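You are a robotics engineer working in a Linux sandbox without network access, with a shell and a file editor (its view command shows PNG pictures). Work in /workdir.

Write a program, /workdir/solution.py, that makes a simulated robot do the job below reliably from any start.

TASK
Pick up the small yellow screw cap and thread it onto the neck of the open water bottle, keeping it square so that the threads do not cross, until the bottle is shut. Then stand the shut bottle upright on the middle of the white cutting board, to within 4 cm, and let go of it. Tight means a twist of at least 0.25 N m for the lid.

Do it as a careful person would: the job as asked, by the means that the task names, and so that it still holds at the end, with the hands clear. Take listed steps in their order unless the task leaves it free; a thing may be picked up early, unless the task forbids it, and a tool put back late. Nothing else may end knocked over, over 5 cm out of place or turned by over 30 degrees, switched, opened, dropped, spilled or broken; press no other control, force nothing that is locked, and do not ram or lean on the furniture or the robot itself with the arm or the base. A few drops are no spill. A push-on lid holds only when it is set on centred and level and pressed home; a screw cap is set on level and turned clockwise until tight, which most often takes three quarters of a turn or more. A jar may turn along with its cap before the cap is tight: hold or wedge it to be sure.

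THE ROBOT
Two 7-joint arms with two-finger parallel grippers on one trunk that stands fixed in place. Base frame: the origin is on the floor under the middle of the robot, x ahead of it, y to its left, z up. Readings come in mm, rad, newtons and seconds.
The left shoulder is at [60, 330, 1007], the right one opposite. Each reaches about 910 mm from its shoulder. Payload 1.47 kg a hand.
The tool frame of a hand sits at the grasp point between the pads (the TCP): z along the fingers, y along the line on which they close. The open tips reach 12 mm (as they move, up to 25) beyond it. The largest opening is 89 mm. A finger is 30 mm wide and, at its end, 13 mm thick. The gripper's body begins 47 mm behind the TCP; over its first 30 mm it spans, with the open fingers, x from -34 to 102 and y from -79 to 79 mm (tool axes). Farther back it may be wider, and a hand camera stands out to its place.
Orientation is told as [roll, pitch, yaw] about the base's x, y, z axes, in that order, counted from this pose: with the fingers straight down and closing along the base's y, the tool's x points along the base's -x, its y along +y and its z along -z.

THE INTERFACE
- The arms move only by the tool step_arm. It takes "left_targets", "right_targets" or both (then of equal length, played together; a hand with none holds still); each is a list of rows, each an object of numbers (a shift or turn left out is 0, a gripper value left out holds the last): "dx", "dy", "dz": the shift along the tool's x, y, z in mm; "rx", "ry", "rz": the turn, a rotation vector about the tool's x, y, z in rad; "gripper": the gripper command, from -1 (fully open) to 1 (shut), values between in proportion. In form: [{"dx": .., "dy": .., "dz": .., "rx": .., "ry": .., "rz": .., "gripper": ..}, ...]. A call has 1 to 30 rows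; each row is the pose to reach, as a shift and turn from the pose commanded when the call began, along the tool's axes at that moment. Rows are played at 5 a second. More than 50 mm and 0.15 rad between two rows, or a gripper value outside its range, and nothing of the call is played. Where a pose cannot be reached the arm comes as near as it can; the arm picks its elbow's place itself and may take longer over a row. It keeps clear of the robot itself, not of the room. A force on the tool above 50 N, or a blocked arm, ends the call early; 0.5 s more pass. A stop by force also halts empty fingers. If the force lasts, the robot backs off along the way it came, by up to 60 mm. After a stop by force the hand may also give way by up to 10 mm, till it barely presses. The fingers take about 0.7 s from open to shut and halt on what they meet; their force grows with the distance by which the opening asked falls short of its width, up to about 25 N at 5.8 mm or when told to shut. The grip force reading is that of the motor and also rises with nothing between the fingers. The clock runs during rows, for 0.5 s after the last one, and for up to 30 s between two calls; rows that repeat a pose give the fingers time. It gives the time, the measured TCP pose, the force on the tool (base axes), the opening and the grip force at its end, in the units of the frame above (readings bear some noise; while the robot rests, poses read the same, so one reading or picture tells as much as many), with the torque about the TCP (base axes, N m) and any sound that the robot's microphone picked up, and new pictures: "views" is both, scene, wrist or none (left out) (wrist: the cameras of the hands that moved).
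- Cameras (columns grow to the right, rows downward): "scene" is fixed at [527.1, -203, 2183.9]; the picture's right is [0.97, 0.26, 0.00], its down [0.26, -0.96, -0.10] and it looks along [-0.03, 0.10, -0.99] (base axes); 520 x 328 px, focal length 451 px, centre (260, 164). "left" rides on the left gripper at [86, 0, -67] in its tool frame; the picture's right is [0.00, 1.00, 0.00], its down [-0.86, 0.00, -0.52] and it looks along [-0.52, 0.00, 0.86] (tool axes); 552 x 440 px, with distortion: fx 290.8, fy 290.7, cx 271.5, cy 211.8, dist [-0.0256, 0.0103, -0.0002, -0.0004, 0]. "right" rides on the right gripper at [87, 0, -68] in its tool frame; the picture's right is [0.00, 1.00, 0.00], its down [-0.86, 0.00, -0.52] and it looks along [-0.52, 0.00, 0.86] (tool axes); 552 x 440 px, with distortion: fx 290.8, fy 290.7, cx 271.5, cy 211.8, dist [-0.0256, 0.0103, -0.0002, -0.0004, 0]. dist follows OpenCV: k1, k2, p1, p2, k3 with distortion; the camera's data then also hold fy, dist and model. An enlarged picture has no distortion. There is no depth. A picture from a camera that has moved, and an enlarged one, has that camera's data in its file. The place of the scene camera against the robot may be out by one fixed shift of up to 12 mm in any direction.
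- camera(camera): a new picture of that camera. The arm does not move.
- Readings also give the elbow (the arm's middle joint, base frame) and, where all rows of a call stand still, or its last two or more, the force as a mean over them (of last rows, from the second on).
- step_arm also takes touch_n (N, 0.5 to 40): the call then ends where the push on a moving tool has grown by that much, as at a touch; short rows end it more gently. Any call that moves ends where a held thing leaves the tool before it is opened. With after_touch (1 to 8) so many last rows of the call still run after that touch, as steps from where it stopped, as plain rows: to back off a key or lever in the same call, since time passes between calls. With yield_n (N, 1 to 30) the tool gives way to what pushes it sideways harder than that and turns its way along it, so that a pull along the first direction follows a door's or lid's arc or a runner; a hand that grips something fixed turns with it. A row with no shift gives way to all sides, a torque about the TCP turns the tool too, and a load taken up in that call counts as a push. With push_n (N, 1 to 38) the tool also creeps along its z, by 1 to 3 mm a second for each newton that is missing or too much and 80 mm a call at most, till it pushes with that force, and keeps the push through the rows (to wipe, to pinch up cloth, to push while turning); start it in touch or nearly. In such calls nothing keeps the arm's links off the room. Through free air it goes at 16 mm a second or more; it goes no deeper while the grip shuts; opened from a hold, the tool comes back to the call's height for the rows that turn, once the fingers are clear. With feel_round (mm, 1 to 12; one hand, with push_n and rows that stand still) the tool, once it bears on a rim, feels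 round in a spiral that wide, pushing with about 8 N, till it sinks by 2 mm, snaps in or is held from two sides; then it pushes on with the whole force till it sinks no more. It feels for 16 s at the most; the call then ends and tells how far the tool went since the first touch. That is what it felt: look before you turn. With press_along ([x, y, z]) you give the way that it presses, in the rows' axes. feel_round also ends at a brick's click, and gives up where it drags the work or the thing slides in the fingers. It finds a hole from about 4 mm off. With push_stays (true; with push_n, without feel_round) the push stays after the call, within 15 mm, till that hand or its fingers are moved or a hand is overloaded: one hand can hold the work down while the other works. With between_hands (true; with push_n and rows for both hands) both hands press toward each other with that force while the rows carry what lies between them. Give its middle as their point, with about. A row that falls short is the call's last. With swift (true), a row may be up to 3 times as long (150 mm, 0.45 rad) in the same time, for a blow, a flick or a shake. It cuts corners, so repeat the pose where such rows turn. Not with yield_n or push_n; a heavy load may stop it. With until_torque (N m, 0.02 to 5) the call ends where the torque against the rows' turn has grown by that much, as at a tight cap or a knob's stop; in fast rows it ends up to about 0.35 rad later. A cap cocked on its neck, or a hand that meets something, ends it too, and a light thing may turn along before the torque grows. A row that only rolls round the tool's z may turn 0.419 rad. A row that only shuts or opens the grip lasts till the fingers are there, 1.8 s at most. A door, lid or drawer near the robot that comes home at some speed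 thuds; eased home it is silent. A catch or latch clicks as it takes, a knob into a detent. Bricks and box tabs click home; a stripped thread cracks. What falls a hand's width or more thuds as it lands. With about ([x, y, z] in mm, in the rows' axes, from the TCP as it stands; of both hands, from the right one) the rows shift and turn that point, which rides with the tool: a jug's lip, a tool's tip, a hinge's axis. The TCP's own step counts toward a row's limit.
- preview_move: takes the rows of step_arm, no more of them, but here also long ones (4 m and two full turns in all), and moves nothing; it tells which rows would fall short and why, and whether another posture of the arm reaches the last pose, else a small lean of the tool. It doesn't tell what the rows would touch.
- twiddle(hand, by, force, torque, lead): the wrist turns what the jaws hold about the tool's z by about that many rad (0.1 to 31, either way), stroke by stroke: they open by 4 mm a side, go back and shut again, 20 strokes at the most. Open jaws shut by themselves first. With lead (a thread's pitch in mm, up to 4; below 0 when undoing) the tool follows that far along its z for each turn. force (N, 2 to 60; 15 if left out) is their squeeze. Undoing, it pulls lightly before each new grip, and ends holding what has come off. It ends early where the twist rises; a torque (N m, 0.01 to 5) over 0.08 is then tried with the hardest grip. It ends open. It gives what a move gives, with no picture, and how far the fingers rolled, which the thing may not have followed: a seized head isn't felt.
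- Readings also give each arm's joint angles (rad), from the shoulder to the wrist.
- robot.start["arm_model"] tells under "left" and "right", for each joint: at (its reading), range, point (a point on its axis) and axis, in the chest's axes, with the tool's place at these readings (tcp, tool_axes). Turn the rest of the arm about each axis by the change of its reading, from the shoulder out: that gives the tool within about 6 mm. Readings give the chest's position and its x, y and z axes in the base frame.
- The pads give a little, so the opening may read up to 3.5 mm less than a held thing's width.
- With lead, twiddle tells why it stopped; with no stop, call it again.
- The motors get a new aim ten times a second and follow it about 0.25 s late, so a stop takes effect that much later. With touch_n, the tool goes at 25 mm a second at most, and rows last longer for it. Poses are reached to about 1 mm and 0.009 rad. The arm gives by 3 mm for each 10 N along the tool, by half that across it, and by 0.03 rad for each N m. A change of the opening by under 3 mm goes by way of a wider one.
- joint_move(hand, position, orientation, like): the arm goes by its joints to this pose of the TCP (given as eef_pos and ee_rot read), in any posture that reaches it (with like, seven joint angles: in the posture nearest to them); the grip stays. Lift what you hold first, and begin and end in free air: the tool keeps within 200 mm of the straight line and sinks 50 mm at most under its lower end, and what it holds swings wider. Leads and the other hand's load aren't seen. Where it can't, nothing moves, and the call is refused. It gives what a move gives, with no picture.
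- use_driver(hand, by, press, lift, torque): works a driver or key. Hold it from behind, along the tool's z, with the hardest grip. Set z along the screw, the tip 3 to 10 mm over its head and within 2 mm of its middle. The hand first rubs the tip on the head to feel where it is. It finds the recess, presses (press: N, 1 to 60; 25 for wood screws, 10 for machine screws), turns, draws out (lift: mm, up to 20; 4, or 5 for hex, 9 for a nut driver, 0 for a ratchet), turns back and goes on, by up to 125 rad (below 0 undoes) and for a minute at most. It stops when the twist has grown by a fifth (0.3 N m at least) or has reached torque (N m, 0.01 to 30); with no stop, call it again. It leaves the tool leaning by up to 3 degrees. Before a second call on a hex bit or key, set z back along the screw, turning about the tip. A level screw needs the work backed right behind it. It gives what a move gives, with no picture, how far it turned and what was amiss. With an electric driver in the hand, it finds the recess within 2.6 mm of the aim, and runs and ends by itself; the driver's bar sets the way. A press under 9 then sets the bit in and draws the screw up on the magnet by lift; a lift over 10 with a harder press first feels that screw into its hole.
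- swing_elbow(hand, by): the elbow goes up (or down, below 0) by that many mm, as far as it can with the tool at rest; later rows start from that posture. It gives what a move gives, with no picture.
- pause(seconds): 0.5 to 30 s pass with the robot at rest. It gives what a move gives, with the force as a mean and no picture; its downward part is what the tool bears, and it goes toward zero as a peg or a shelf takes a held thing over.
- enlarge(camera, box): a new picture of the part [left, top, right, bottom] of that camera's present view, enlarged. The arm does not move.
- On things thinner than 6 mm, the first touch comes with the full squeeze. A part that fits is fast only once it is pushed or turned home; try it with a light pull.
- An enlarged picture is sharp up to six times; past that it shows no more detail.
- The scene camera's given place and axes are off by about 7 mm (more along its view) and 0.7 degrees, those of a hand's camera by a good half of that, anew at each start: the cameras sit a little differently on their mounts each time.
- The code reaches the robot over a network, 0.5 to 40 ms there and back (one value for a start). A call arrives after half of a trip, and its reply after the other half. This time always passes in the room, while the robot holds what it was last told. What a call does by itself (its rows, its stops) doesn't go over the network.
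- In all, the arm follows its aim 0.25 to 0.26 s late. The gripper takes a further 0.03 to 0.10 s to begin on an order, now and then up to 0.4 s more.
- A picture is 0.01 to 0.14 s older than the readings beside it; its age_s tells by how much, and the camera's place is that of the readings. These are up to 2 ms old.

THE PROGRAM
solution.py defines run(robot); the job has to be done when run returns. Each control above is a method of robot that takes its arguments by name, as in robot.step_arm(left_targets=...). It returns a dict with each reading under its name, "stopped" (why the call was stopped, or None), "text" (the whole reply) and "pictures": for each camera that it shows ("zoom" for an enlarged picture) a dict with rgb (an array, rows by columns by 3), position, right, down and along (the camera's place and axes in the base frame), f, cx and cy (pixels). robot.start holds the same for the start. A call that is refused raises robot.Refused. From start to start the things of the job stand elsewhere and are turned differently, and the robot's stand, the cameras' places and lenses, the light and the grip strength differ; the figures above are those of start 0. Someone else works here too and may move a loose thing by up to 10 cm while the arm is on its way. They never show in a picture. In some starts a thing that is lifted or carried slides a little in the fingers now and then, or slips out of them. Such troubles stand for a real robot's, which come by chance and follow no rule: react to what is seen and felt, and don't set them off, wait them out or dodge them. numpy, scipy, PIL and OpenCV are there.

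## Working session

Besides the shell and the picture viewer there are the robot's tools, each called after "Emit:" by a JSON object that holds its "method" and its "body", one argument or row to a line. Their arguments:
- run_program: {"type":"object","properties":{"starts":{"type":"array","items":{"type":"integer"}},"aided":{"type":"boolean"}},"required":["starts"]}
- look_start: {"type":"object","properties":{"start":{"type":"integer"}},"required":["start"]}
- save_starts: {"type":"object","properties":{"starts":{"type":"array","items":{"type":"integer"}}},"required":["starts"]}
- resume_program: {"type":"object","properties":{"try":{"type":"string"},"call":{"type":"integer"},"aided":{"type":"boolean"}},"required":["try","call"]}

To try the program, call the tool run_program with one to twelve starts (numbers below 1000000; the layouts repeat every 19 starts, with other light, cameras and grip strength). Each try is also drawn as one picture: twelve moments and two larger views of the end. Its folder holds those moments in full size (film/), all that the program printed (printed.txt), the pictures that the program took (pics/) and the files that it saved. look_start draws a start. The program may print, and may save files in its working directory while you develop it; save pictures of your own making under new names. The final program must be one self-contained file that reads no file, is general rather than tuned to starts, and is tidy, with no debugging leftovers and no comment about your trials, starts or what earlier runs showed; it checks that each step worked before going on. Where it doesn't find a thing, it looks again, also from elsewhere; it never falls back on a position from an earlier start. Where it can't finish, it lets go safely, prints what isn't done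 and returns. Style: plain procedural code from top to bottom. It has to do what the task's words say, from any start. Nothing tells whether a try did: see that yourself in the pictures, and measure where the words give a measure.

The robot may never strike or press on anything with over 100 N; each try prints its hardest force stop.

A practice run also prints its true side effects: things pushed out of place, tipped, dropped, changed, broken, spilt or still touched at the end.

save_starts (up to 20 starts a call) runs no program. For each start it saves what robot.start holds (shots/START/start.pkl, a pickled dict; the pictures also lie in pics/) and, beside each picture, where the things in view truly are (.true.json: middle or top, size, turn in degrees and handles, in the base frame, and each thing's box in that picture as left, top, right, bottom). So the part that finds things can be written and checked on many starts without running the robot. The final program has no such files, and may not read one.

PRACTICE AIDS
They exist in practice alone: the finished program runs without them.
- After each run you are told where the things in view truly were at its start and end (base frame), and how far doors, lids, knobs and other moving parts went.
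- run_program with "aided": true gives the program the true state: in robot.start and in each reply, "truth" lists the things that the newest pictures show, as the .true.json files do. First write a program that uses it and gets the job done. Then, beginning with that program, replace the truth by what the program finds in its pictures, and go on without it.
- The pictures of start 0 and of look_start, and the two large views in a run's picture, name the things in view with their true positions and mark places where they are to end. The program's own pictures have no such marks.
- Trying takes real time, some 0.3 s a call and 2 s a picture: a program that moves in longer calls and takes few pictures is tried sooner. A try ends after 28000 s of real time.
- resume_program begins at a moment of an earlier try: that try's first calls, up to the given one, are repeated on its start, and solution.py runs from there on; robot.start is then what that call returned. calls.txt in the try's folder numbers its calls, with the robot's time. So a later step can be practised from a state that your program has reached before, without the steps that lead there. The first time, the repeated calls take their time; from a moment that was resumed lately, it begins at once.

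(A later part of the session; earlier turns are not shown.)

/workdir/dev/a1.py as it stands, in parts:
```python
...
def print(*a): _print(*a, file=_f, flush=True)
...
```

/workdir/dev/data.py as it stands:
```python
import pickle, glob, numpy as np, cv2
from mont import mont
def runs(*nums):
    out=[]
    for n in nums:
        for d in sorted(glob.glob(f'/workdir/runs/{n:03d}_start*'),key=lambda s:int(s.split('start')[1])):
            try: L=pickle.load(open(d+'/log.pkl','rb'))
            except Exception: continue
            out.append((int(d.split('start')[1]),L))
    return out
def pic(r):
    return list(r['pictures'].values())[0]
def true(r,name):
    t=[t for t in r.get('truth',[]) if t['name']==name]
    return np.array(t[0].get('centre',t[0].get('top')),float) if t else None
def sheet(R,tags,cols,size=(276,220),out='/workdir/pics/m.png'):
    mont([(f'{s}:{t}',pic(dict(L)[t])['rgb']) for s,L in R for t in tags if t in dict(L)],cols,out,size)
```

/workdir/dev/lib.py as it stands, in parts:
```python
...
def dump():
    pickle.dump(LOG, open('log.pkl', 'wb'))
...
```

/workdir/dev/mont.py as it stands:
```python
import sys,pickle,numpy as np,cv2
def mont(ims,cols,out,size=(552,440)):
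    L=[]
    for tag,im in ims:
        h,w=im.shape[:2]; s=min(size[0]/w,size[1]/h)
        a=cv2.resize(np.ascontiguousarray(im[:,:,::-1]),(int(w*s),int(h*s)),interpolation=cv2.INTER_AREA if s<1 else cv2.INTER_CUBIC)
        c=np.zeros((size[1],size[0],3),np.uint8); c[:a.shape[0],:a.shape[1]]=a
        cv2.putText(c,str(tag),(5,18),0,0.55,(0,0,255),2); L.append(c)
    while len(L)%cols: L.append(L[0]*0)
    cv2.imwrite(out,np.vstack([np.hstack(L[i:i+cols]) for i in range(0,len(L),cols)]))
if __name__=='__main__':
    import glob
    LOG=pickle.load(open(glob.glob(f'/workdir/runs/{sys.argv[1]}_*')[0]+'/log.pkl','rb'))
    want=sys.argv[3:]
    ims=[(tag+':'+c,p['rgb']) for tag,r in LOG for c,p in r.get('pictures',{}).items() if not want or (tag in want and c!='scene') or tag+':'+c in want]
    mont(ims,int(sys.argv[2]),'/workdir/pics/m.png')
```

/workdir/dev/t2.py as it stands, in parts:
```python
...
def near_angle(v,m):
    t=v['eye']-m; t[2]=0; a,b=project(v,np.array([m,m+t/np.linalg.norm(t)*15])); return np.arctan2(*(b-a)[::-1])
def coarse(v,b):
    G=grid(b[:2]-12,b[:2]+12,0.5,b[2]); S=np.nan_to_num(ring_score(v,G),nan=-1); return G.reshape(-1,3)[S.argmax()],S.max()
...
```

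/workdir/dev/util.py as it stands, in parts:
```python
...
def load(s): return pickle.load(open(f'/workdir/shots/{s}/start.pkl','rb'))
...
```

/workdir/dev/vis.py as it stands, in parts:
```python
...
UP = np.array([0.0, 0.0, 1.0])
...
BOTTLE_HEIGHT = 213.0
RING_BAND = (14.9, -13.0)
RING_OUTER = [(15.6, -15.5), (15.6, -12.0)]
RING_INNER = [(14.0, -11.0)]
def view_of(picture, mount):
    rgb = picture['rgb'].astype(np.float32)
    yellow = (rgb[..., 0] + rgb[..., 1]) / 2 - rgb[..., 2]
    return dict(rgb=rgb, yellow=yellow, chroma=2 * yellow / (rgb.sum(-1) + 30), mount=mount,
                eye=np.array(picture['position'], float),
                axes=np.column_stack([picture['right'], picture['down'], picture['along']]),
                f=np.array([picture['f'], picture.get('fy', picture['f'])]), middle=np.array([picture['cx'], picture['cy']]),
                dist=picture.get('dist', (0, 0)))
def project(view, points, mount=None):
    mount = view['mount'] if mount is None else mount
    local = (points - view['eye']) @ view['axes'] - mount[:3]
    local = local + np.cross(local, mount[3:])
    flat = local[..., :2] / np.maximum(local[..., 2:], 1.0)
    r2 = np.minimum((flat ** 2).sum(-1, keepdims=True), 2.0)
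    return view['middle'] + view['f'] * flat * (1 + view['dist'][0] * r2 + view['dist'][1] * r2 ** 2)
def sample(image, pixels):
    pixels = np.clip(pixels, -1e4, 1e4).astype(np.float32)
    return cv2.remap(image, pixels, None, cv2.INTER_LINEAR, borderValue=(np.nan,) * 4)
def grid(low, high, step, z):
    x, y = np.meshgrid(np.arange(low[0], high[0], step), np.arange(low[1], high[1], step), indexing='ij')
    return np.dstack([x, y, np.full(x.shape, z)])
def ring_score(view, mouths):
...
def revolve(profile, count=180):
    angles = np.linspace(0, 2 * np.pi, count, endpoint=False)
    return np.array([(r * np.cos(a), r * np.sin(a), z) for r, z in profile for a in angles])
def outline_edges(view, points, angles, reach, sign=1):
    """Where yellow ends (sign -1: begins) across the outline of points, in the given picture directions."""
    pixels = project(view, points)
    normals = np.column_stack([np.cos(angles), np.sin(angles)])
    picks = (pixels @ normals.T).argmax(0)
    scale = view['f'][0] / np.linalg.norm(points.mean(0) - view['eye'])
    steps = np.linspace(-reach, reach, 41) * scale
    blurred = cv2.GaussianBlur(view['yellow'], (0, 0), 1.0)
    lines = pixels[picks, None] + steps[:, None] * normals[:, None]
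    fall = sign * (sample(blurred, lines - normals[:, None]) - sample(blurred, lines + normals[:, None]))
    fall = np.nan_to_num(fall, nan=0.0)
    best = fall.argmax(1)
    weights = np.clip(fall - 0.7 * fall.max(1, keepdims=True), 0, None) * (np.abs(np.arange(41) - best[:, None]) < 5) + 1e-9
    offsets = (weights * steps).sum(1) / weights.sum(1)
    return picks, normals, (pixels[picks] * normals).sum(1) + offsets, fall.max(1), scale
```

View /workdir/pics/m.png

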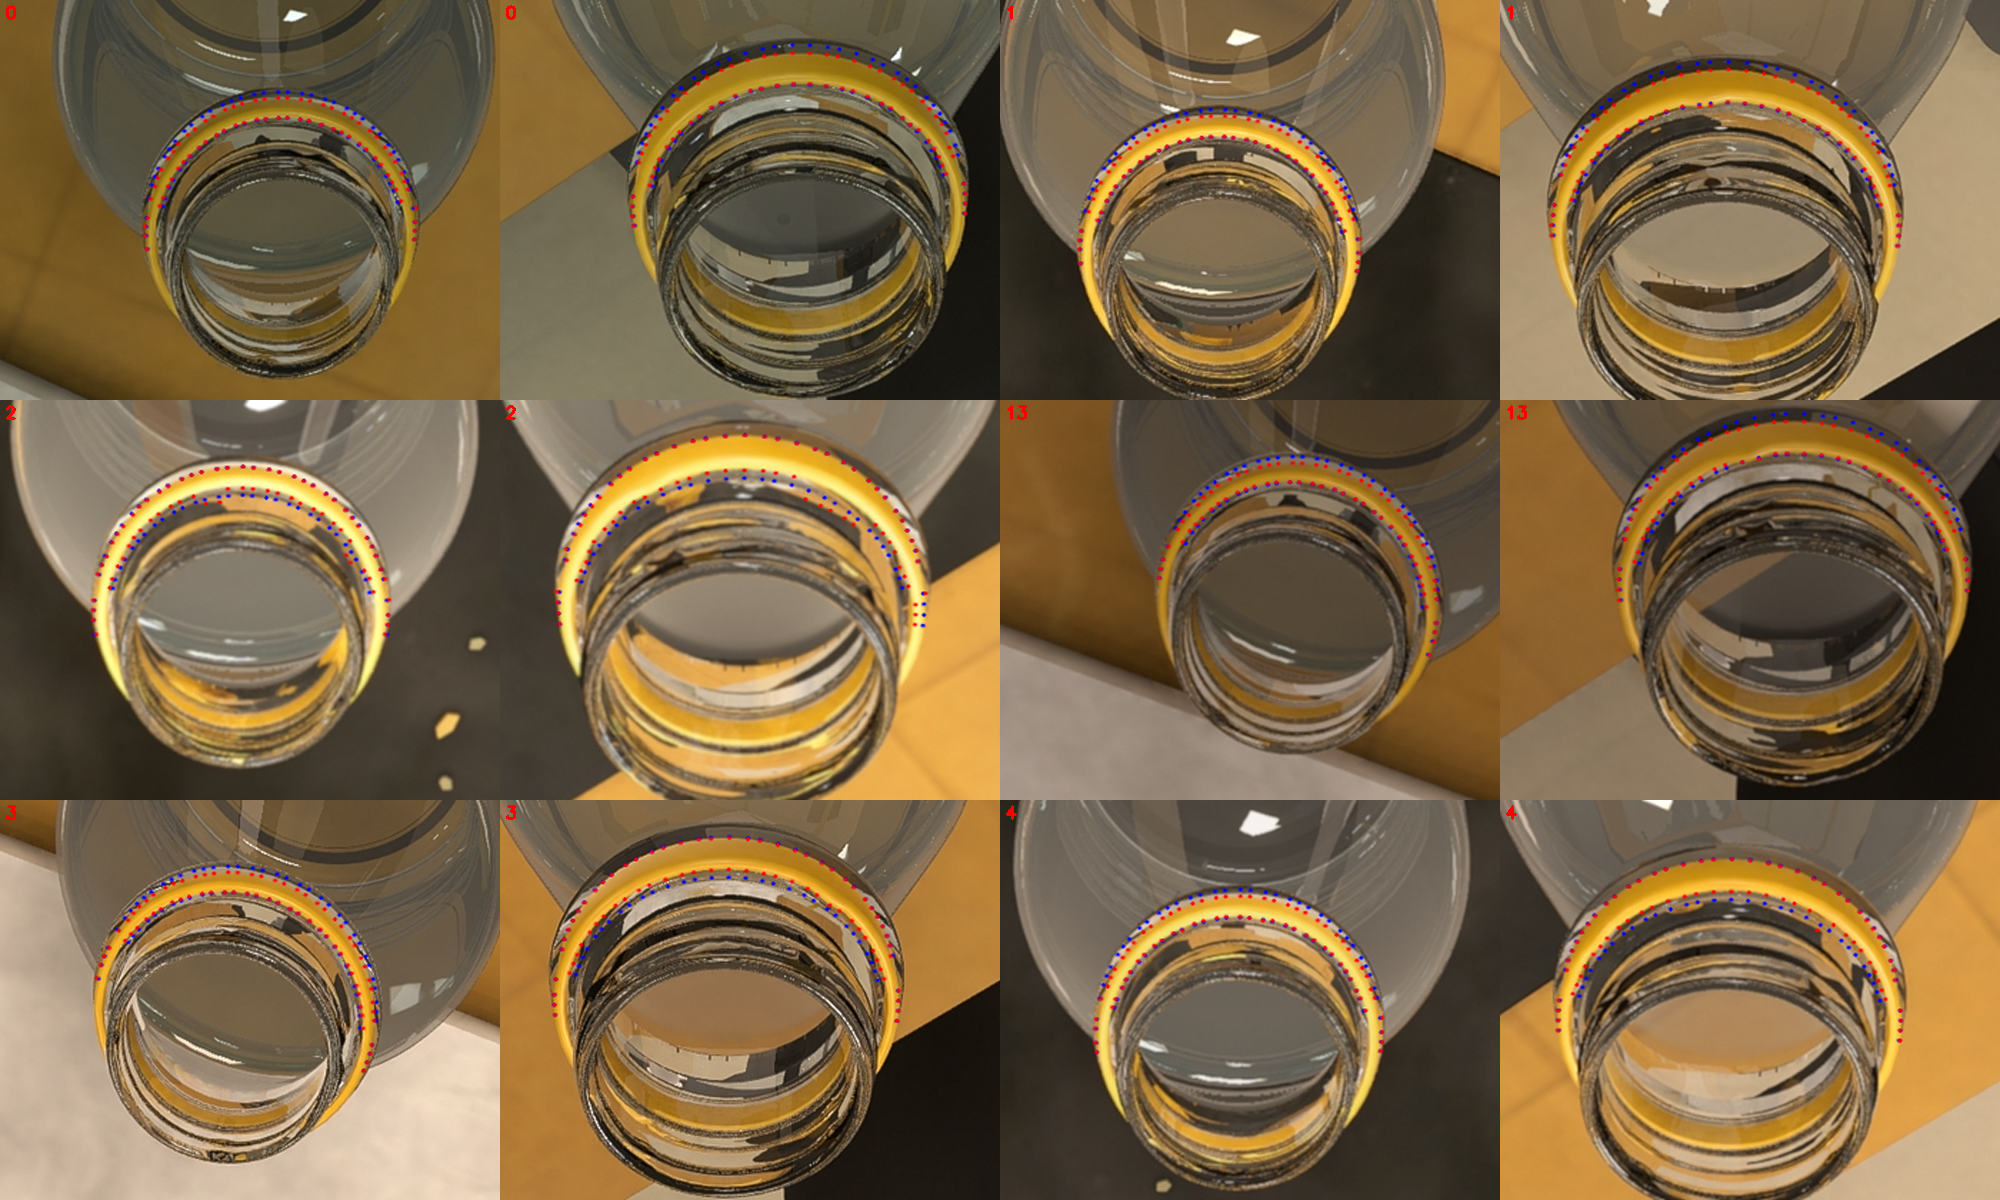

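```bash
cd /workdir/dev; cat > t3.py <<'E'
from t2 import *
from scipy.sparse import lil_matrix
import pickle
def cap_coarse(v,c):
    G=grid(c[:2]-10,c[:2]+10,0.5,c[2]); P=revolve([(16,-6.5),(16,5)],60); uv=project(v,P+c)
    a=np.linspace(0,2*np.pi,36,endpoint=False); n=np.c_[np.cos(a),np.sin(a)]; pk=(uv@n.T).argmax(0)
    sc=v['f'][0]/np.linalg.norm(c-v['eye']); S=0
    for k,nn in zip(pk,n):
        u=project(v,G+P[k]); S=S+sample(v['yellow'],u-nn*sc)-sample(v['yellow'],u+nn*sc)
    return G.reshape(-1,3)[np.nan_to_num(S).argmax()]
# geometry: ro,zo, ro2,zo2, ri,zi, rb,zb, rs,zs, rt,zt
g=np.array([15.5,-15,15.3,-12,14.0,-11.5, 15.9,-6.5,15.9,4.5,14.6,6.5]); g0=g.copy()
def models(g): return dict(o=revolve([g[0:2],g[2:4]]),i=revolve([g[4:6]]),c=revolve([g[6:8],g[8:10],g[10:12]]))
ST=[]
for s,L in R:
    D=dict(L); b=true(D['zring0'],'water bottle')+[0,0,106.5]; b[2]=953 if b[2]<953.6 else 955
    c=true(D['zcap850'],'lid'); c[2]=748.5
    V=[]
    for t in ('zring0','zring1','zring2','zring3'):
        v=view_of(pic(D[t]),np.zeros(6)); V.append(('r',v,coarse(v,b)[0]))
    for t in ('zcap1005','zcap850','zcap795'):
        v=view_of(pic(D[t]),np.zeros(6)); V.append(('c',v,cap_coarse(v,c)))
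    ST.append(dict(s=s,V=V,b=b,c=c,x=np.r_[np.zeros(6),b,c]))
for it,reach in enumerate((1.5,1.0,0.7,0.7)):
    M=models(g)
    for S in ST:
        S['E']=[]
        for kind,v,m0 in S['V']:
            if it: v['mount']=S['x'][:6]; m0=S['x'][6:9] if kind=='r' else S['x'][9:12]
            if kind=='r':
                a=near_angle(v,m0)
                S['E']+=[('o',v,outline_edges(v,M['o']+m0,a+np.linspace(-1.8,1.8,41),reach)),('i',v,outline_edges(v,M['i']+m0,a+np.linspace(-1.3,1.3,25),reach,-1))]
            else: S['E'].append(('c',v,outline_edges(v,M['c']+m0,np.linspace(0,2*np.pi,60,endpoint=False),reach)))
    def res(S,x,M):
        r=[((project(v,M[k][e[0]]+(x[9:12] if k=='c' else x[6:9]),x[:6])*e[1]).sum(1)-e[2])/e[4] for k,v,e in S['E']]
        return r
    def f(X):
        M=models(X[:12]); out=[]
        for j,S in enumerate(ST):
            x=X[12+12*j:24+12*j]; r=np.concatenate(res(S,x,M)); r=np.sign(r)*np.sqrt(np.log1p((r/0.12)**2))*0.4
            out.append(np.r_[r,x[:3]/2.5,x[3:6]/0.005,(x[6:9]-S['b'])/[1,1,0.3],(x[9:12]-S['c'])/[1,1,0.3]])
        return np.concatenate(out+[(X[:12]-g0)/[1,2,1,1,1,2,1,0.1,1,1,1,0.3]])
    X=np.r_[g,np.concatenate([S['x'] for S in ST])]; n=len(f(X)); sp=lil_matrix((n,len(X))); sp[:,:12]=1; per=(n-12)//len(ST)
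    for j in range(len(ST)): sp[per*j:per*(j+1),12+12*j:24+12*j]=1
    X=least_squares(f,X,jac_sparsity=sp,x_scale='jac',max_nfev=25,tr_options=dict(atol=1e-10,btol=1e-10,maxiter=2000)).x; g=X[:12]
    for j,S in enumerate(ST): S['x']=X[12+12*j:24+12*j]
    print(it,g,flush=True)
M=models(g)
for S in ST:
    x=S['x']; print(S['s'],x[:3],np.degrees(x[3:6]),x[6:9]-S['b'],x[9:12]-S['c'],np.array([np.median(np.abs(r)) for r in res(S,x,M)]))
pickle.dump({S['s']:S['x'] for S in ST},open('mounts.pkl','wb'))
E
time python3 t3.py
```

```text
0 [ 15.59 -16.17  15.76 -13.24  14.48 -12.42  15.79  -6.44  15.32   4.3   14.16   6.25]
1 [ 15.66 -16.09  15.84 -13.17  14.58 -12.27  15.82  -6.43  15.25   4.41  14.29   6.13]
2 [ 15.66 -16.04  15.83 -13.11  14.58 -12.22  15.82  -6.43  15.25   4.38  14.36   6.08]
3 [ 15.66 -16.02  15.83 -13.1   14.58 -12.2   15.82  -6.42  15.27   4.29  14.4    6.04]
0 [ -4.05  -0.84 -10.01] [-0.4   0.18  0.24] [-0.48 -0.03 -0.  ] [-0.5   0.01 -0.1 ] [0.04 0.06 0.1  0.06 0.06 0.06 0.04 0.04 0.04 0.04 0.04]
1 [ 1.3  -0.27 -3.63] [0.51 0.53 0.32] [-0.13 -0.24 -0.28] [-0.33 -0.52  0.24] [0.13 0.1  0.02 0.03 0.03 0.04 0.16 0.17 0.07 0.05 0.08]
2 [1.57 1.96 5.01] [ 0.11 -0.18 -0.12] [ 0.26 -0.57  0.1 ] [-0.02 -0.68 -0.05] [0.16 0.17 0.03 0.07 0.13 0.12 0.11 0.08 0.08 0.04 0.06]
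13 [-2.16  2.81 -1.12] [ 0.11 -0.44 -0.05] [ 0.5  -0.09 -0.03] [ 0.23 -0.05 -0.  ] [0.07 0.05 0.07 0.04 0.08 0.05 0.14 0.08 0.04 0.09 0.1 ]
3 [ 2.03  1.04 -1.71] [-0.15  0.28 -0.09] [ 0.23 -0.53  0.02] [ 0.46 -0.59 -0.05] [0.06 0.06 0.06 0.03 0.05 0.03 0.08 0.06 0.05 0.21 0.05]
4 [ 2.49  1.34 -3.82] [ 0.31 -0.13 -0.15] [0.12 0.23 0.11] [ 0.05  0.09 -0.17] [0.04 0.08 0.05 0.05 0.07 0.07 0.07 0.07 0.05 0.07 0.04]
5 [-3.07  0.3  -0.25] [0.13 0.4  0.32] [-0.16 -0.59  0.01] [-0.38 -0.69 -0.01] [0.04 0.05 0.04 0.03 0.04 0.06 0.06 0.03 0.06 0.11 0.07]
6 [ 3.26 -2.36  7.13] [ 0.4   0.05 -0.07] [-0.31 -0.25  0.07] [-0.46 -0.38  0.04] [0.08 0.07 0.02 0.03 0.03 0.04 0.03 0.03 0.06 0.06 0.04]
7 [ 0.8  -3.73  1.52] [0.28 0.53 0.33] [ 0.35 -0.71  0.17] [ 0.45 -0.77 -0.12] [0.32 0.35 0.02 0.04 0.02 0.03 0.2  0.26 0.05 0.18 0.03]
8 [-0.32 -4.04 -7.63] [-0.26  0.07 -0.01] [-0.51 -0.52 -0.11] [-0.66 -0.61  0.05] [0.25 0.2  0.07 0.05 0.07 0.1  0.02 0.02 0.05 0.11 0.08]
9 [ 3.11 -1.31  7.47] [0.42 0.4  0.16] [-0.58  0.03 -0.17] [-0.93 -0.38  0.27] [0.26 0.23 0.04 0.03 0.04 0.04 0.06 0.06 0.05 0.07 0.08]
10 [ 3.    3.31 11.61] [ 0.07 -0.19 -0.22] [ 0.21 -0.97 -0.07] [-0.05 -0.78  0.18] [0.06 0.06 0.07 0.07 0.09 0.08 0.21 0.2  0.03 0.03 0.03]
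11 [ 0.72 -2.18  3.36] [ 0.06 -0.41 -0.28] [ 0.03  0.43 -0.14] [-0.05 -0.02  0.2 ] [0.17 0.2  0.06 0.07 0.05 0.05 0.03 0.03 0.08 0.26 0.06]
12 [-2.99 -1.13 -8.52] [-0.14  0.05  0.14] [-0.3   0.2   0.19] [-0.25  0.16 -0.29] [0.04 0.07 0.06 0.07 0.05 0.06 0.04 0.04 0.05 0.04 0.05]
14 [ 0.62 -3.45 -1.39] [-0.28  0.18  0.09] [-0.38 -0.27  0.05] [-0.25 -0.2  -0.05] [0.03 0.04 0.07 0.05 0.05 0.04 0.04 0.02 0.04 0.04 0.03]
15 [ 1.63 -2.51 -0.52] [-0.26  0.3   0.07] [ 0.32  0.18 -0.06] [0.17 0.07 0.08] [0.08 0.02 0.04 0.05 0.06 0.05 0.02 0.03 0.06 0.13 0.06]
real	1m12.533s
user	1m10.926s
sys	0m1.736s
```

```bash
cd /workdir/dev; python3 - <<'E'
s=open('vis.py').read()
s=s.replace("RING_BAND = (14.9, -13.0)","RING_BAND = (15.2, -14.0)").replace("RING_OUTER = [(15.6, -15.5), (15.6, -12.0)]","RING_OUTER = [(15.66, -16.0), (15.83, -13.1)]").replace("RING_INNER = [(14.0, -11.0)]","RING_INNER = [(14.58, -12.2)]\nCAP_PROFILE = [(15.82, -6.42), (15.27, 4.3), (14.4, 6.05)]")
s=s[:s.index("def outline_edges")]
s+='''def find_edges(view, model, place, reach, turn=np.eye(3)):
    """Pairs points of a model's outline with the nearest sharp end of yellow in the picture."""
    found = []
    blurred = cv2.GaussianBlur(view['yellow'], (0, 0), 1.0)
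    scale = view['f'][0] / np.linalg.norm(place - view['eye'])
    steps = np.linspace(-reach, reach, 41) * scale
    top, foot = project(view, np.array([place, place - 10 * UP + 0.01 * (view['eye'] - place) * [1, 1, 0]]))
    for profile, half_angle, count, sign in model:
        points = revolve(profile)
        pixels = project(view, place + points @ turn.T)
        angles = np.arctan2(*(foot - top)[::-1]) + np.linspace(-half_angle, half_angle, count)
        normals = np.column_stack([np.cos(angles), np.sin(angles)])
        picks = (pixels @ normals.T).argmax(0)
        lines = pixels[picks, None] + steps[:, None] * normals[:, None]
        fall = np.nan_to_num(sign * (sample(blurred, lines - normals[:, None]) - sample(blurred, lines + normals[:, None])))
        peak = np.abs(np.arange(41) - fall.argmax(1)[:, None]) < 5
        weights = np.clip(fall - 0.7 * fall.max(1, keepdims=True), 0, None) * peak + 1e-9
        edge = (pixels[picks] * normals).sum(1) + (weights * steps).sum(1) / weights.sum(1)
        edge[fall.max(1) < 3] += 100 * scale
        found.append(np.column_stack([points[picks], normals / scale, edge / scale]))
    return np.vstack(found)
def misfit(view, edges, place, turn=np.eye(3), mount=None):
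    return (project(view, place + edges[:, :3] @ turn.T, mount) * edges[:, 3:5]).sum(1) - edges[:, 5]
def robust_fit(gaps, start, spread, scale=0.15):
    def cost(x):
        return np.r_[np.sqrt(np.log1p((gaps(start + x * spread) / scale) ** 2)) * np.sign(gaps(start + x * spread)), x]
    return start + spread * least_squares(cost, np.zeros(len(start))).x
RING = [(RING_OUTER, 1.8, 41, 1), (RING_INNER, 1.3, 25, -1)]
CAP = [(CAP_PROFILE, 3.09, 60, 1)]
def fit_outline(view, model, place, height_spread):
    start, spread = place, np.array([20.0, 20.0, height_spread])
    for reach in (2.0, 1.2, 0.7):
        edges = find_edges(view, model, place, reach)
        place = robust_fit(lambda p: misfit(view, edges, p), place, spread, reach / 4)
    return place, np.mean(np.abs(misfit(view, edges, place)) < 0.25), edges
'''
open('vis.py','w').write(s)
E
cat > t4.py <<'E'
from data import *
from vis import *
import pickle, time
np.set_printoptions(precision=2,suppress=True,linewidth=200)
def coarse(v,b):
    G=grid(b[:2]-25,b[:2]+25,0.7,b[2]); S=np.nan_to_num(ring_score(v,G),nan=-1); return G.reshape(-1,3)[S.argmax()],S.max()
def calib(D,tags=('zring0','zring1','zring2','zring3'),show=True):
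    b=true(D['zring0'],'water bottle')+[0,0,106.5]; g=np.r_[b[:2],954]
    mount=np.zeros(6); VE=[]; q=[]
    for t in tags:
        v=view_of(pic(D[t]),mount); m,sc=coarse(v,g); m,share,E=fit_outline(v,RING,m,8); VE.append((v,E)); q.append(share)
    x=np.r_[mount,m]; x[8]=954
    for sc in (3,0.7,0.15):
        x0=np.r_[np.zeros(6),x[6:8],954]; spread=np.array([2,2,4,.003,.003,.003,50,50,.3])
        f=lambda x:np.concatenate([misfit(v,E,x[6:],mount=x[:6]) for v,E in VE])
        x=least_squares(lambda x:np.r_[np.sign(f(x))*np.sqrt(np.log1p((f(x)/sc)**2))*sc/0.15*0.5,(x-x0)/spread],x,x_scale=spread).x
    mount[:]=x[:6]
    return mount,x[6:],b,q,[np.median(misfit(v,E,x[6:])) for v,E in VE],[np.median(np.abs(misfit(v,E,x[6:]))) for v,E in VE]
if __name__=='__main__':
  old=pickle.load(open('mounts.pkl','rb'))
  for s,L in runs(15,16):
    D=dict(L); t=time.time(); mount,m,b,q,med,mad=calib(D)
    print(s,mount[:3],np.degrees(mount[3:]),m-b,np.array(q),np.array(mad),'old',old[s][:3],round(time.time()-t,1))
E
python3 t4.py
```

```text
0 [ -3.93  -0.23 -10.62] [-0.36  0.15  0.15] [-0.47 -0.06  1.46] [0.98 1.   0.97 0.98] [0.04 0.05 0.05 0.07] old [ -4.05  -0.84 -10.01] 0.8
1 [ 1.43  0.68 -4.9 ] [0.59 0.48 0.27] [-0.17 -0.28  1.47] [0.98 1.   0.98 1.  ] [0.06 0.03 0.03 0.1 ] old [ 1.3  -0.27 -3.63] 0.6
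2 [1.87 1.4  6.24] [ 0.12 -0.29 -0.19] [ 0.28 -0.58 -0.48] [0.88 1.   0.85 0.95] [0.07 0.04 0.08 0.1 ] old [1.57 1.96 5.01] 0.8
13 [-2.76  3.26 -2.53] [ 0.06 -0.25 -0.13] [ 0.47 -0.04  1.45] [1.   1.   0.97 0.97] [0.05 0.08 0.1  0.06] old [-2.16  2.81 -1.12] 0.8
3 [ 2.13  1.33 -2.76] [-0.23  0.24  0.06] [ 0.22 -0.52  1.47] [1.   1.   0.98 0.92] [0.04 0.04 0.05 0.06] old [ 2.03  1.04 -1.71] 0.8
4 [ 2.44  0.38 -3.27] [ 0.17 -0.11 -0.1 ] [ 0.16  0.27 -0.52] [0.95 1.   1.   1.  ] [0.04 0.04 0.03 0.11] old [ 2.49  1.34 -3.82] 0.9
5 [-2.91 -0.29  0.41] [0.1  0.35 0.25] [-0.15 -0.61 -0.49] [0.97 0.98 1.   1.  ] [0.06 0.02 0.03 0.06] old [-3.07  0.3  -0.25] 0.8
6 [ 3.53 -3.    7.74] [ 0.34 -0.04 -0.06] [-0.29 -0.27 -0.43] [1. 1. 1. 1.] [0.04 0.03 0.03 0.01] old [ 3.26 -2.36  7.13] 0.9
7 [ 0.53 -5.22  2.08] [-0.06  0.63  0.41] [ 0.41 -0.67 -0.43] [0.98 0.98 1.   1.  ] [0.05 0.07 0.05 0.12] old [ 0.8  -3.73  1.52] 0.8
8 [ 0.26 -3.92 -6.74] [-0.06 -0.14 -0.1 ] [-0.52 -0.55 -0.48] [0.98 0.97 1.   1.  ] [0.04 0.05 0.07 0.05] old [-0.32 -4.04 -7.63] 0.7
9 [ 2.93 -0.44  6.16] [0.5  0.47 0.25] [-0.58  0.03  1.53] [1.   0.98 1.   0.94] [0.04 0.04 0.03 0.05] old [ 3.11 -1.31  7.47] 0.7
10 [ 2.65  2.84 12.8 ] [ 0.1  -0.08 -0.1 ] [ 0.16 -0.86 -0.47] [0.95 0.97 0.98 1.  ] [0.05 0.08 0.16 0.05] old [ 3.    3.31 11.61] 0.9
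11 [ 0.31 -2.24  4.23] [ 0.19 -0.26 -0.18] [ 0.    0.46 -0.45] [0.97 1.   1.   1.  ] [0.06 0.04 0.03 0.04] old [ 0.72 -2.18  3.36] 0.8
12 [-3.04 -1.86 -7.38] [-0.18  0.07  0.08] [-0.28  0.21 -0.51] [0.97 1.   1.   0.98] [0.05 0.06 0.05 0.05] old [-2.99 -1.13 -8.52] 0.8
14 [ 0.67 -3.88 -0.3 ] [-0.25  0.16  0.1 ] [-0.38 -0.27 -0.46] [0.97 1.   1.   0.98] [0.04 0.05 0.05 0.04] old [ 0.62 -3.45 -1.39] 0.8
15 [ 1.7  -2.66  0.81] [-0.14  0.28  0.13] [ 0.3   0.17 -0.47] [0.95 0.98 0.98 1.  ] [0.04 0.04 0.04 0.04] old [ 1.63 -2.51 -0.52] 0.9
```

```bash
cd /workdir/dev; cat >> vis.py <<'E'
def best_outline(view, model, places, turn=np.eye(3)):
    middle = places.mean(0)
    edges = find_edges(view, model, middle, 1.0, turn)
    pixels = project(view, places[:, None] + edges[:, :3] @ turn.T)
    step = 0.8 * edges[:, 3:5] / (edges[:, 3:5] ** 2).sum(1, keepdims=True)
    fall = np.nan_to_num(sample(view['yellow'], pixels - step) - sample(view['yellow'], pixels + step))
    return places[np.clip(fall, -10, 40).mean(1).argmax()]
def fit_held(view, place, axes):
    x, z = np.meshgrid(np.arange(-12, 12, 0.7), np.arange(6, 30, 0.7))
    places = place + np.column_stack([x.ravel(), 0 * x.ravel(), z.ravel()]) @ axes.T
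    start = axes.T @ (best_outline(view, CAP, places) - place)
    level = axes @ np.diag([-1., 1, -1])
    def pose(x): return place + axes @ x[:3], level @ Rot.from_rotvec([0, x[3], 0]).as_matrix()
    x = np.r_[start, 0]
    for reach in (2.5, 1.5, 1.0, 0.7):
        edges = find_edges(view, CAP, pose(x)[0], reach, pose(x)[1])
        x = robust_fit(lambda x: misfit(view, edges, *pose(x)), x, np.array([10, 2, 10, 0.1]), reach / 4)
    return x, np.mean(np.abs(misfit(view, edges, *pose(x))) < 0.25), edges, pose(x)
E
cat > t5.py <<'E'
from t4 import *
def tool(r,h='left'):
    d=r['readings']; return np.array(d[h+'_eef_pos']),Rot.from_euler('xyz',d[h+'_ee_rot']).as_matrix()@np.diag([-1.,1,-1])
def draw(v,edges,place,turn=np.eye(3),im=None):
    im=v['rgb'].astype(np.uint8).copy() if im is None else im
    uv=project(v,place+edges[:,:3]@turn.T); n=edges[:,3:5]; e=uv-n/(n**2).sum(1,keepdims=True)*np.clip(misfit(v,edges,place,turn),-3,3)[:,None]
    for a,b in zip(uv,e):
        cv2.circle(im,tuple(np.round(a*16).astype(int)),24,(0,0,255),-1,cv2.LINE_AA,4); cv2.circle(im,tuple(np.round(b*16).astype(int)),18,(255,0,0),-1,cv2.LINE_AA,4)
    return im
if __name__=='__main__':
  ims=[]
  for s,L in runs(15,16):
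    D=dict(L); mount,m,*_=calib(D)
    out=f'{s:2d}'
    for t in ('zring4','zring5'):
        if t in D:
            v=view_of(pic(D[t]),mount); b=true(D[t],'water bottle')+[0,0,106.5]; m2,sc=coarse(v,np.r_[b[:2],m[2]]); m,q,E=fit_outline(v,RING,m2,1.0)
    out+=f' neck{m-b}'
    for t in ('zgrip','zover','zseat','zloose','zdone'):
        if t not in D: continue
        v=view_of(pic(D[t]),mount); p,Rt=tool(D[t]); x,q,E,(c,T)=fit_held(v,p,Rt); im=draw(v,E,c,T)
        if t=='zgrip': out+=f' grip{x[:3]} {np.degrees(x[3]):.1f} q{q:.2f}'
        elif t=='zover':
            m2,sc=coarse(v,m); m3,q3,E3=fit_outline(v,RING,m2,1.0); im=draw(v,E3,m3,im=im)
            out+=f' over{x[:3]} {np.degrees(x[3]):.1f} q{q:.2f} ring{m3-m} {q3:.2f}\n'
        else: out+=f'   {t}{c-m} {np.degrees(x[3]):.1f} q{q:.2f}'
        if s in (0,2,12,15): ims.append((f'{s}{t}',im))
    print(out)
  mont(ims,5,'/workdir/pics/m.png',(400,320))
E
python3 t5.py
```

```text
 0 neck[0.82 0.84 0.17] grip[ 0.19  0.28 20.12] 0.1 q0.88 over[-1.    0.32 20.23] -0.9 q0.85 ring[-2.   -0.24  0.76] 0.98
   zseat[-1.45 -0.94  0.72] -0.5 q0.85   zloose[-1.48 -0.56  0.6 ] -0.9 q0.87   zdone[-1.69 -0.12 -2.88] -0.6 q0.88
 1 neck[0.7  0.23 1.66] grip[ 0.33 -0.05 19.6 ] -0.6 q0.80 over[ 0.46  0.14 19.9 ] -0.5 q0.87 ring[-1.17  0.17 -0.71] 0.97
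   zseat[-0.53 -0.93 -0.06] -0.3 q0.77   zloose[-0.56 -0.09  0.03] 0.0 q0.90   zdone[-0.99 -0.6  -4.14] -1.4 q0.92
 2 neck[ 0.93  0.1  -1.9 ] grip[ 0.09  0.05 20.93] -0.6 q0.87 over[-0.74 -0.12 21.78] -2.7 q0.65 ring[-1.94  0.57 -1.21] 0.86
   zseat[-1.12 -0.54  5.6 ] -2.6 q0.68   zloose[-1.22  0.07 -0.77] -0.9 q0.85   zdone[-0.26 -1.38 -4.16] 5.8 q0.53
13 neck[1.05 0.22 0.17] grip[-0.84 -0.18 18.87] -0.7 q0.82 over[-0.5  -0.38 19.01] -1.1 q0.73 ring[-1.    0.04 -0.02] 0.97
   zseat[-1.38  0.07  0.16] -1.0 q0.73   zloose[ 2.1  -1.91 -1.96] -13.0 q0.57   zdone[-1.09  0.07 -3.19] -0.3 q0.92
 3 neck[ 0.99 -0.01  0.83] grip[-0.85 -0.72 18.72] -0.6 q0.93
 4 neck[-0.33  0.25 -1.79] grip[ 0.7   0.   28.91] -4.3 q0.90
 5 neck[-0.05 -0.25 -1.93] grip[ 0.4  -0.21 20.63] 0.0 q0.88 over[-1.36  0.62 22.23] -2.9 q0.67 ring[-1.28  0.08 -0.41] 0.91
   zseat[-1.99  0.1  -0.85] -1.6 q0.78   zloose[-1.42  0.08 -0.76] -1.7 q0.85   zdone[-0.71 -0.15 -3.12] 1.1 q0.80
 6 neck[ 0.8  -0.24 -0.53] grip[ 0.77  0.02 20.14] -0.3 q0.88 over[-0.47  0.49 20.79] -1.2 q0.68 ring[-1.62  0.45 -1.6 ] 0.89
   zseat[-1.53  0.21 -1.64] -1.8 q0.68   zloose[-1.13 -0.17 -0.85] -0.7 q0.85   zdone[-1.12  0.18 -4.24] -0.1 q0.82
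 7 neck[ 1.12 -0.49 -1.03] grip[-0.9  -0.86 20.94] -0.8 q0.87 over[-0.86  0.07 21.6 ] -1.5 q0.80 ring[-1.56  0.18 -1.51] 0.98
   zseat[-0.66 -0.04 -1.06] -1.7 q0.72   zloose[-0.6   0.39 -1.19] -1.6 q0.87   zdone[-0.27 -0.18 -3.45] 0.4 q0.70
 8 neck[ 0.36 -0.13 -0.74] grip[ 0.21  0.3  20.83] -0.1 q0.77 over[-1.08  0.4  21.38] -1.2 q0.72 ring[-2.12 -0.2  -0.56] 0.94
   zseat[-0.52 -0.81  5.69] -1.6 q0.73   zloose[-1.66 -0.28 -0.55] -1.0 q0.80   zdone[-1.31 -0.8  -3.63] -0.7 q0.88
 9 neck[-0.14  0.33  1.89] grip[ 0.54  0.57 17.43] -0.2 q0.87 over[-1.28  0.05 18.21] -2.3 q0.70 ring[-1.09 -0.23 -0.71] 0.97
   zseat[ 0.11 -0.61 -0.15] -0.7 q0.78   zloose[-0.05 -0.36  0.02] -0.4 q0.88   zdone[ 0.12 -0.58 -3.2 ] -0.1 q0.85
10 neck[ 0.37 -0.13 -1.33] grip[-0.96 -0.68 21.37] -0.3 q0.90
11 neck[-0.02  0.92 -1.28] grip[-0.85  0.46 19.45] -0.2 q0.87 over[-2.  -0.7 20.3] -2.4 q0.78 ring[-0.93  0.12 -1.14] 0.94
   zseat[-1.53  0.78 -0.77] -0.9 q0.75   zloose[-1.37  0.83 -0.89] -1.3 q0.90   zdone[-1.02  0.46 -4.04] -0.6 q0.90
12 neck[ 0.52  1.26 -2.59] grip[-0.64  0.07 20.83] -0.6 q0.78 over[-1.77  0.1  21.58] -2.1 q0.75 ring[-2.    0.48 -0.42] 0.94
   zseat[-1.79 -1.02  5.59] -2.6 q0.77   zloose[-1.51  0.63 -0.43] -1.4 q0.87   zdone[-0.56  0.27 -4.36] 4.7 q0.53
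14 neck[ 0.38 -0.05 -1.68] grip[-0.8   0.25 20.65] -0.1 q0.88 over[-1.86  0.46 20.98] -0.8 q0.75 ring[-2.3   0.51 -0.74] 0.89
   zseat[-1.15  0.26 -0.27] -0.4 q0.75   zloose[-1.51  0.48 -0.68] -1.2 q0.87   zdone[-0.9   0.19 -3.32] -0.5 q0.87
15 neck[ 0.84  2.08 -1.16] grip[-1.98 -0.11 20.64] 0.4 q0.95 over[-2.18 -0.56 21.3 ] -0.8 q0.78 ring[-1.59  0.23 -1.1 ] 0.94
   zseat[-1.03 -0.88  4.95] -1.1 q0.70   zloose[-1.07  0.36 -1.18] -0.0 q0.87   zdone[-0.56  0.06 -4.41] 0.1 q0.80
```

View /workdir/pics/m.png

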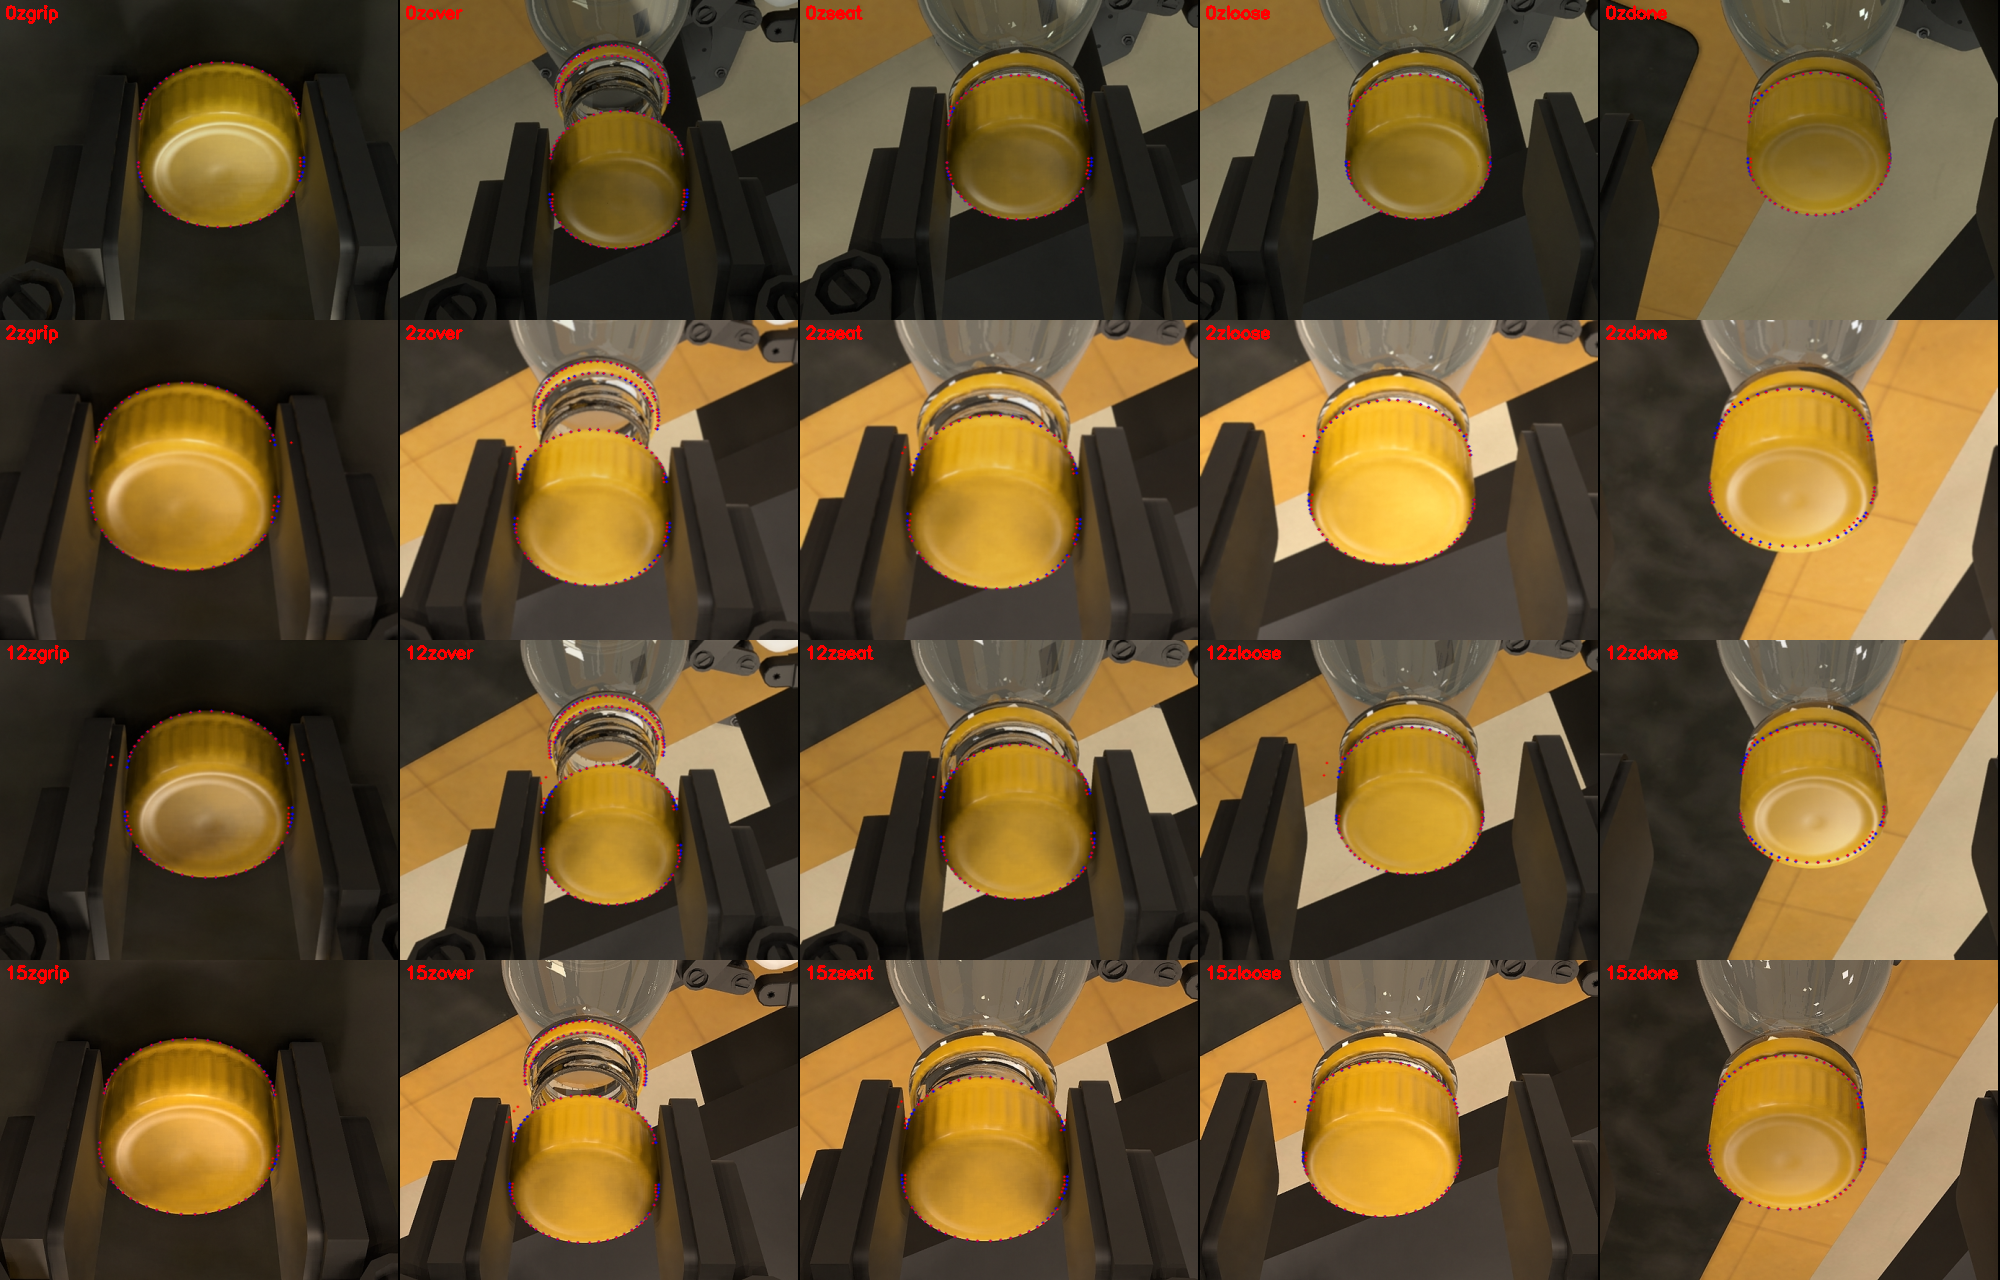

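```bash
cd /workdir/dev; cat > t6.py <<'E'
from t5 import *
for s,L in runs(15,16):
    D=dict(L); mount,m,*_=calib(D)
    out=f'{s:2d}'
    for t in ('zring2','zring3','zring4','zring5','zover'):
        if t in D:
            v=view_of(pic(D[t]),mount); b=true(D[t],'water bottle')+[0,0,106.5]; m2,sc=coarse(v,np.r_[b[:2],m[2]]); m3,q,E=fit_outline(v,RING,m2,0.005)
            m4=fit_outline(v,RING,m2,5)[0]
            p,Rr=tool(D[t],'right')
            out+=f' {t[1:]}{(m3-m)[:2] if t in ("zring2","zring3","zring4") else ""} dz{m4[2]-m3[2]:.1f}'
            if t in('zring4','zring5','zover'): out+=f' vsR{(m3-p-Rr[:,0]*120)[:2]}'
    print(out)
E
python3 t6.py
```

```text
 0 ring2[ 0.07 -0.01] dz-0.2 ring3[-0.02  0.12] dz-0.6 ring4[0.69 0.57] dz-1.3 vsR[0.27 1.74] over dz-0.4 vsR[-0.89  1.7 ]
 1 ring2[-0.03  0.06] dz0.3 ring3[-0.14 -0.04] dz0.5 ring4[-0.05  0.55] dz0.3 vsR[0.29 1.14] over dz-0.5 vsR[-0.69  1.  ]
 2 ring2[0.04 0.12] dz-0.1 ring3[-0.11 -0.08] dz0.0 ring4[0.68 0.67] dz-0.4 vsR[ 0.31 -0.33] ring5 dz-0.4 vsR[ 0.68 -0.27] over dz-1.7 vsR[-0.32 -0.11]
13 ring2[ 0.14 -0.07] dz0.4 ring3[-0.01  0.08] dz0.4 ring4[1.45 1.19] dz-0.2 vsR[0.59 1.27] over dz-0.3 vsR[-0.12  1.3 ]
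 3 ring2[ 0.03 -0.05] dz-0.3 ring3[0.05 0.09] dz-0.2 ring4[0.47 0.35] dz-0.5 vsR[ 1.29 -0.79]
 4 ring2[0.01 0.07] dz-0.3 ring3[-0.14 -0.07] dz-0.1 ring4[-0.61 -0.07] dz-0.3 vsR[0.16 0.38]
 5 ring2[0.01 0.03] dz-0.2 ring3[-0.06  0.04] dz0.1 ring4[-0.69  0.8 ] dz-0.2 vsR[0.34 0.74] ring5 dz-0.5 vsR[0.04 1.05] over dz-0.9 vsR[-1.01  0.88]
 6 ring2[-0.   -0.01] dz0.3 ring3[-0.   -0.01] dz0.2 ring4[1.26 1.14] dz0.5 vsR[0.3 1.4] ring5 dz1.0 vsR[0.56 1.25] over dz-0.7 vsR[-0.93  1.34]
 7 ring2[ 0.01 -0.08] dz-0.2 ring3[0.11 0.14] dz0.4 ring4[0.91 0.28] dz0.6 vsR[ 1.03 -0.41] over dz-1.1 vsR[-0.17 -0.71]
 8 ring2[ 0.07 -0.07] dz-0.1 ring3[0.05 0.06] dz-0.1 ring4[0.92 0.08] dz-0.3 vsR[0.11 0.35] ring5 dz-0.1 vsR[0.35 0.6 ] over dz-0.7 vsR[-1.24  0.52]
 9 ring2[-0.02  0.01] dz0.6 ring3[-0.05 -0.02] dz0.5 ring4[0.6  0.37] dz0.5 vsR[-0.09  0.07] over dz-0.4 vsR[-1.08 -0.4 ]
10 ring2[ 0.21 -0.16] dz-0.1 ring3[0.01 0.08] dz0.4 ring4[0.7  0.49] dz0.1 vsR[ 0.44 -0.29] ring5 dz0.2 vsR[ 0.73 -0.12]
11 ring2[-0.04 -0.03] dz-0.2 ring3[ 0.06 -0.04] dz0.4 ring4[0.06 0.5 ] dz0.2 vsR[0.36 3.67] over dz-0.9 vsR[-0.52  3.63]
12 ring2[0.07 0.04] dz-0.6 ring3[-0.05  0.06] dz-0.4 ring4[-0.31  0.96] dz-0.5 vsR[0.62 1.9 ] ring5 dz-0.9 vsR[0.28 1.55] over dz-1.4 vsR[-0.73  1.96]
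14 ring2[0.06 0.02] dz-0.4 ring3[-0.02  0.06] dz-0.0 ring4[-0.34  0.17] dz-0.1 vsR[0.04 0.5 ] over dz-0.9 vsR[-1.31  0.69]
15 ring2[-0.02 -0.04] dz-0.2 ring3[0.05 0.02] dz-0.2 ring4[0.1  1.85] dz-0.0 vsR[0.95 4.21] ring5 dz0.4 vsR[0.79 4.01] over dz-0.9 vsR[-0.34  4.01]
```

```bash
cd /workdir/dev; cat > t6.py <<'E'
from t5 import *
A=[]
for s,L in runs(15,16):
    D=dict(L)
    if 'zloose' not in D: continue
    mount,m,*_=calib(D); lid=true(D['zloose'],'lid'); row=[]
    for t in ('zring5' if 'zring5' in D else 'zring4','zover'):
        v=view_of(pic(D[t]),mount); b=true(D[t],'water bottle')+[0,0,106.5]; m2,sc=coarse(v,np.r_[b[:2],m[2]]); m3,q,E=fit_outline(v,RING,m2,0.005)
        p,Rr=tool(D[t],'right'); pl,Rl=tool(D[t])
        row+=[*(m3-lid)[:2],*(b-lid)[:2],*(p+120*Rr[:,0]-lid)[:2],*(Rl.T@(v['eye']-pl))]
    A.append(row)
A=np.array(A); print(A[:4]); print(A.mean(0).reshape(2,-1)); print(A.std(0).reshape(2,-1))
E
python3 t6.py
```

```text
[[  0.22   0.51   0.     0.    -0.05  -1.23  86.55   0.06 -67.63  -0.92   0.46   0.     0.    -0.03  -1.24  86.2    0.33 -67.69]
 [  0.79   0.27   0.     0.     0.5   -0.87  86.82  -0.1  -67.63  -0.23   0.25   0.     0.     0.45  -0.75  86.81   0.19 -68.03]
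 [  0.74   0.02   0.     0.     0.06   0.29  86.57  -0.34 -68.6   -0.3    0.19   0.     0.     0.02   0.3   86.81  -0.2  -68.2 ]
 [  1.92   0.15   1.     0.     1.33  -1.12  86.38  -0.   -68.27   1.18   0.17   1.     0.     1.29  -1.13  86.95  -0.18 -67.74]]
[[  0.74   0.1    0.23  -0.23   0.34  -1.14  86.7    0.02 -68.03]
 [ -0.4    0.04   0.23  -0.31   0.32  -1.17  86.44   0.14 -67.94]]
[[0.55 0.32 0.42 0.7  0.42 1.3  0.24 0.25 0.26]
 [0.72 0.31 0.42 0.61 0.48 1.34 0.28 0.36 0.16]]
```

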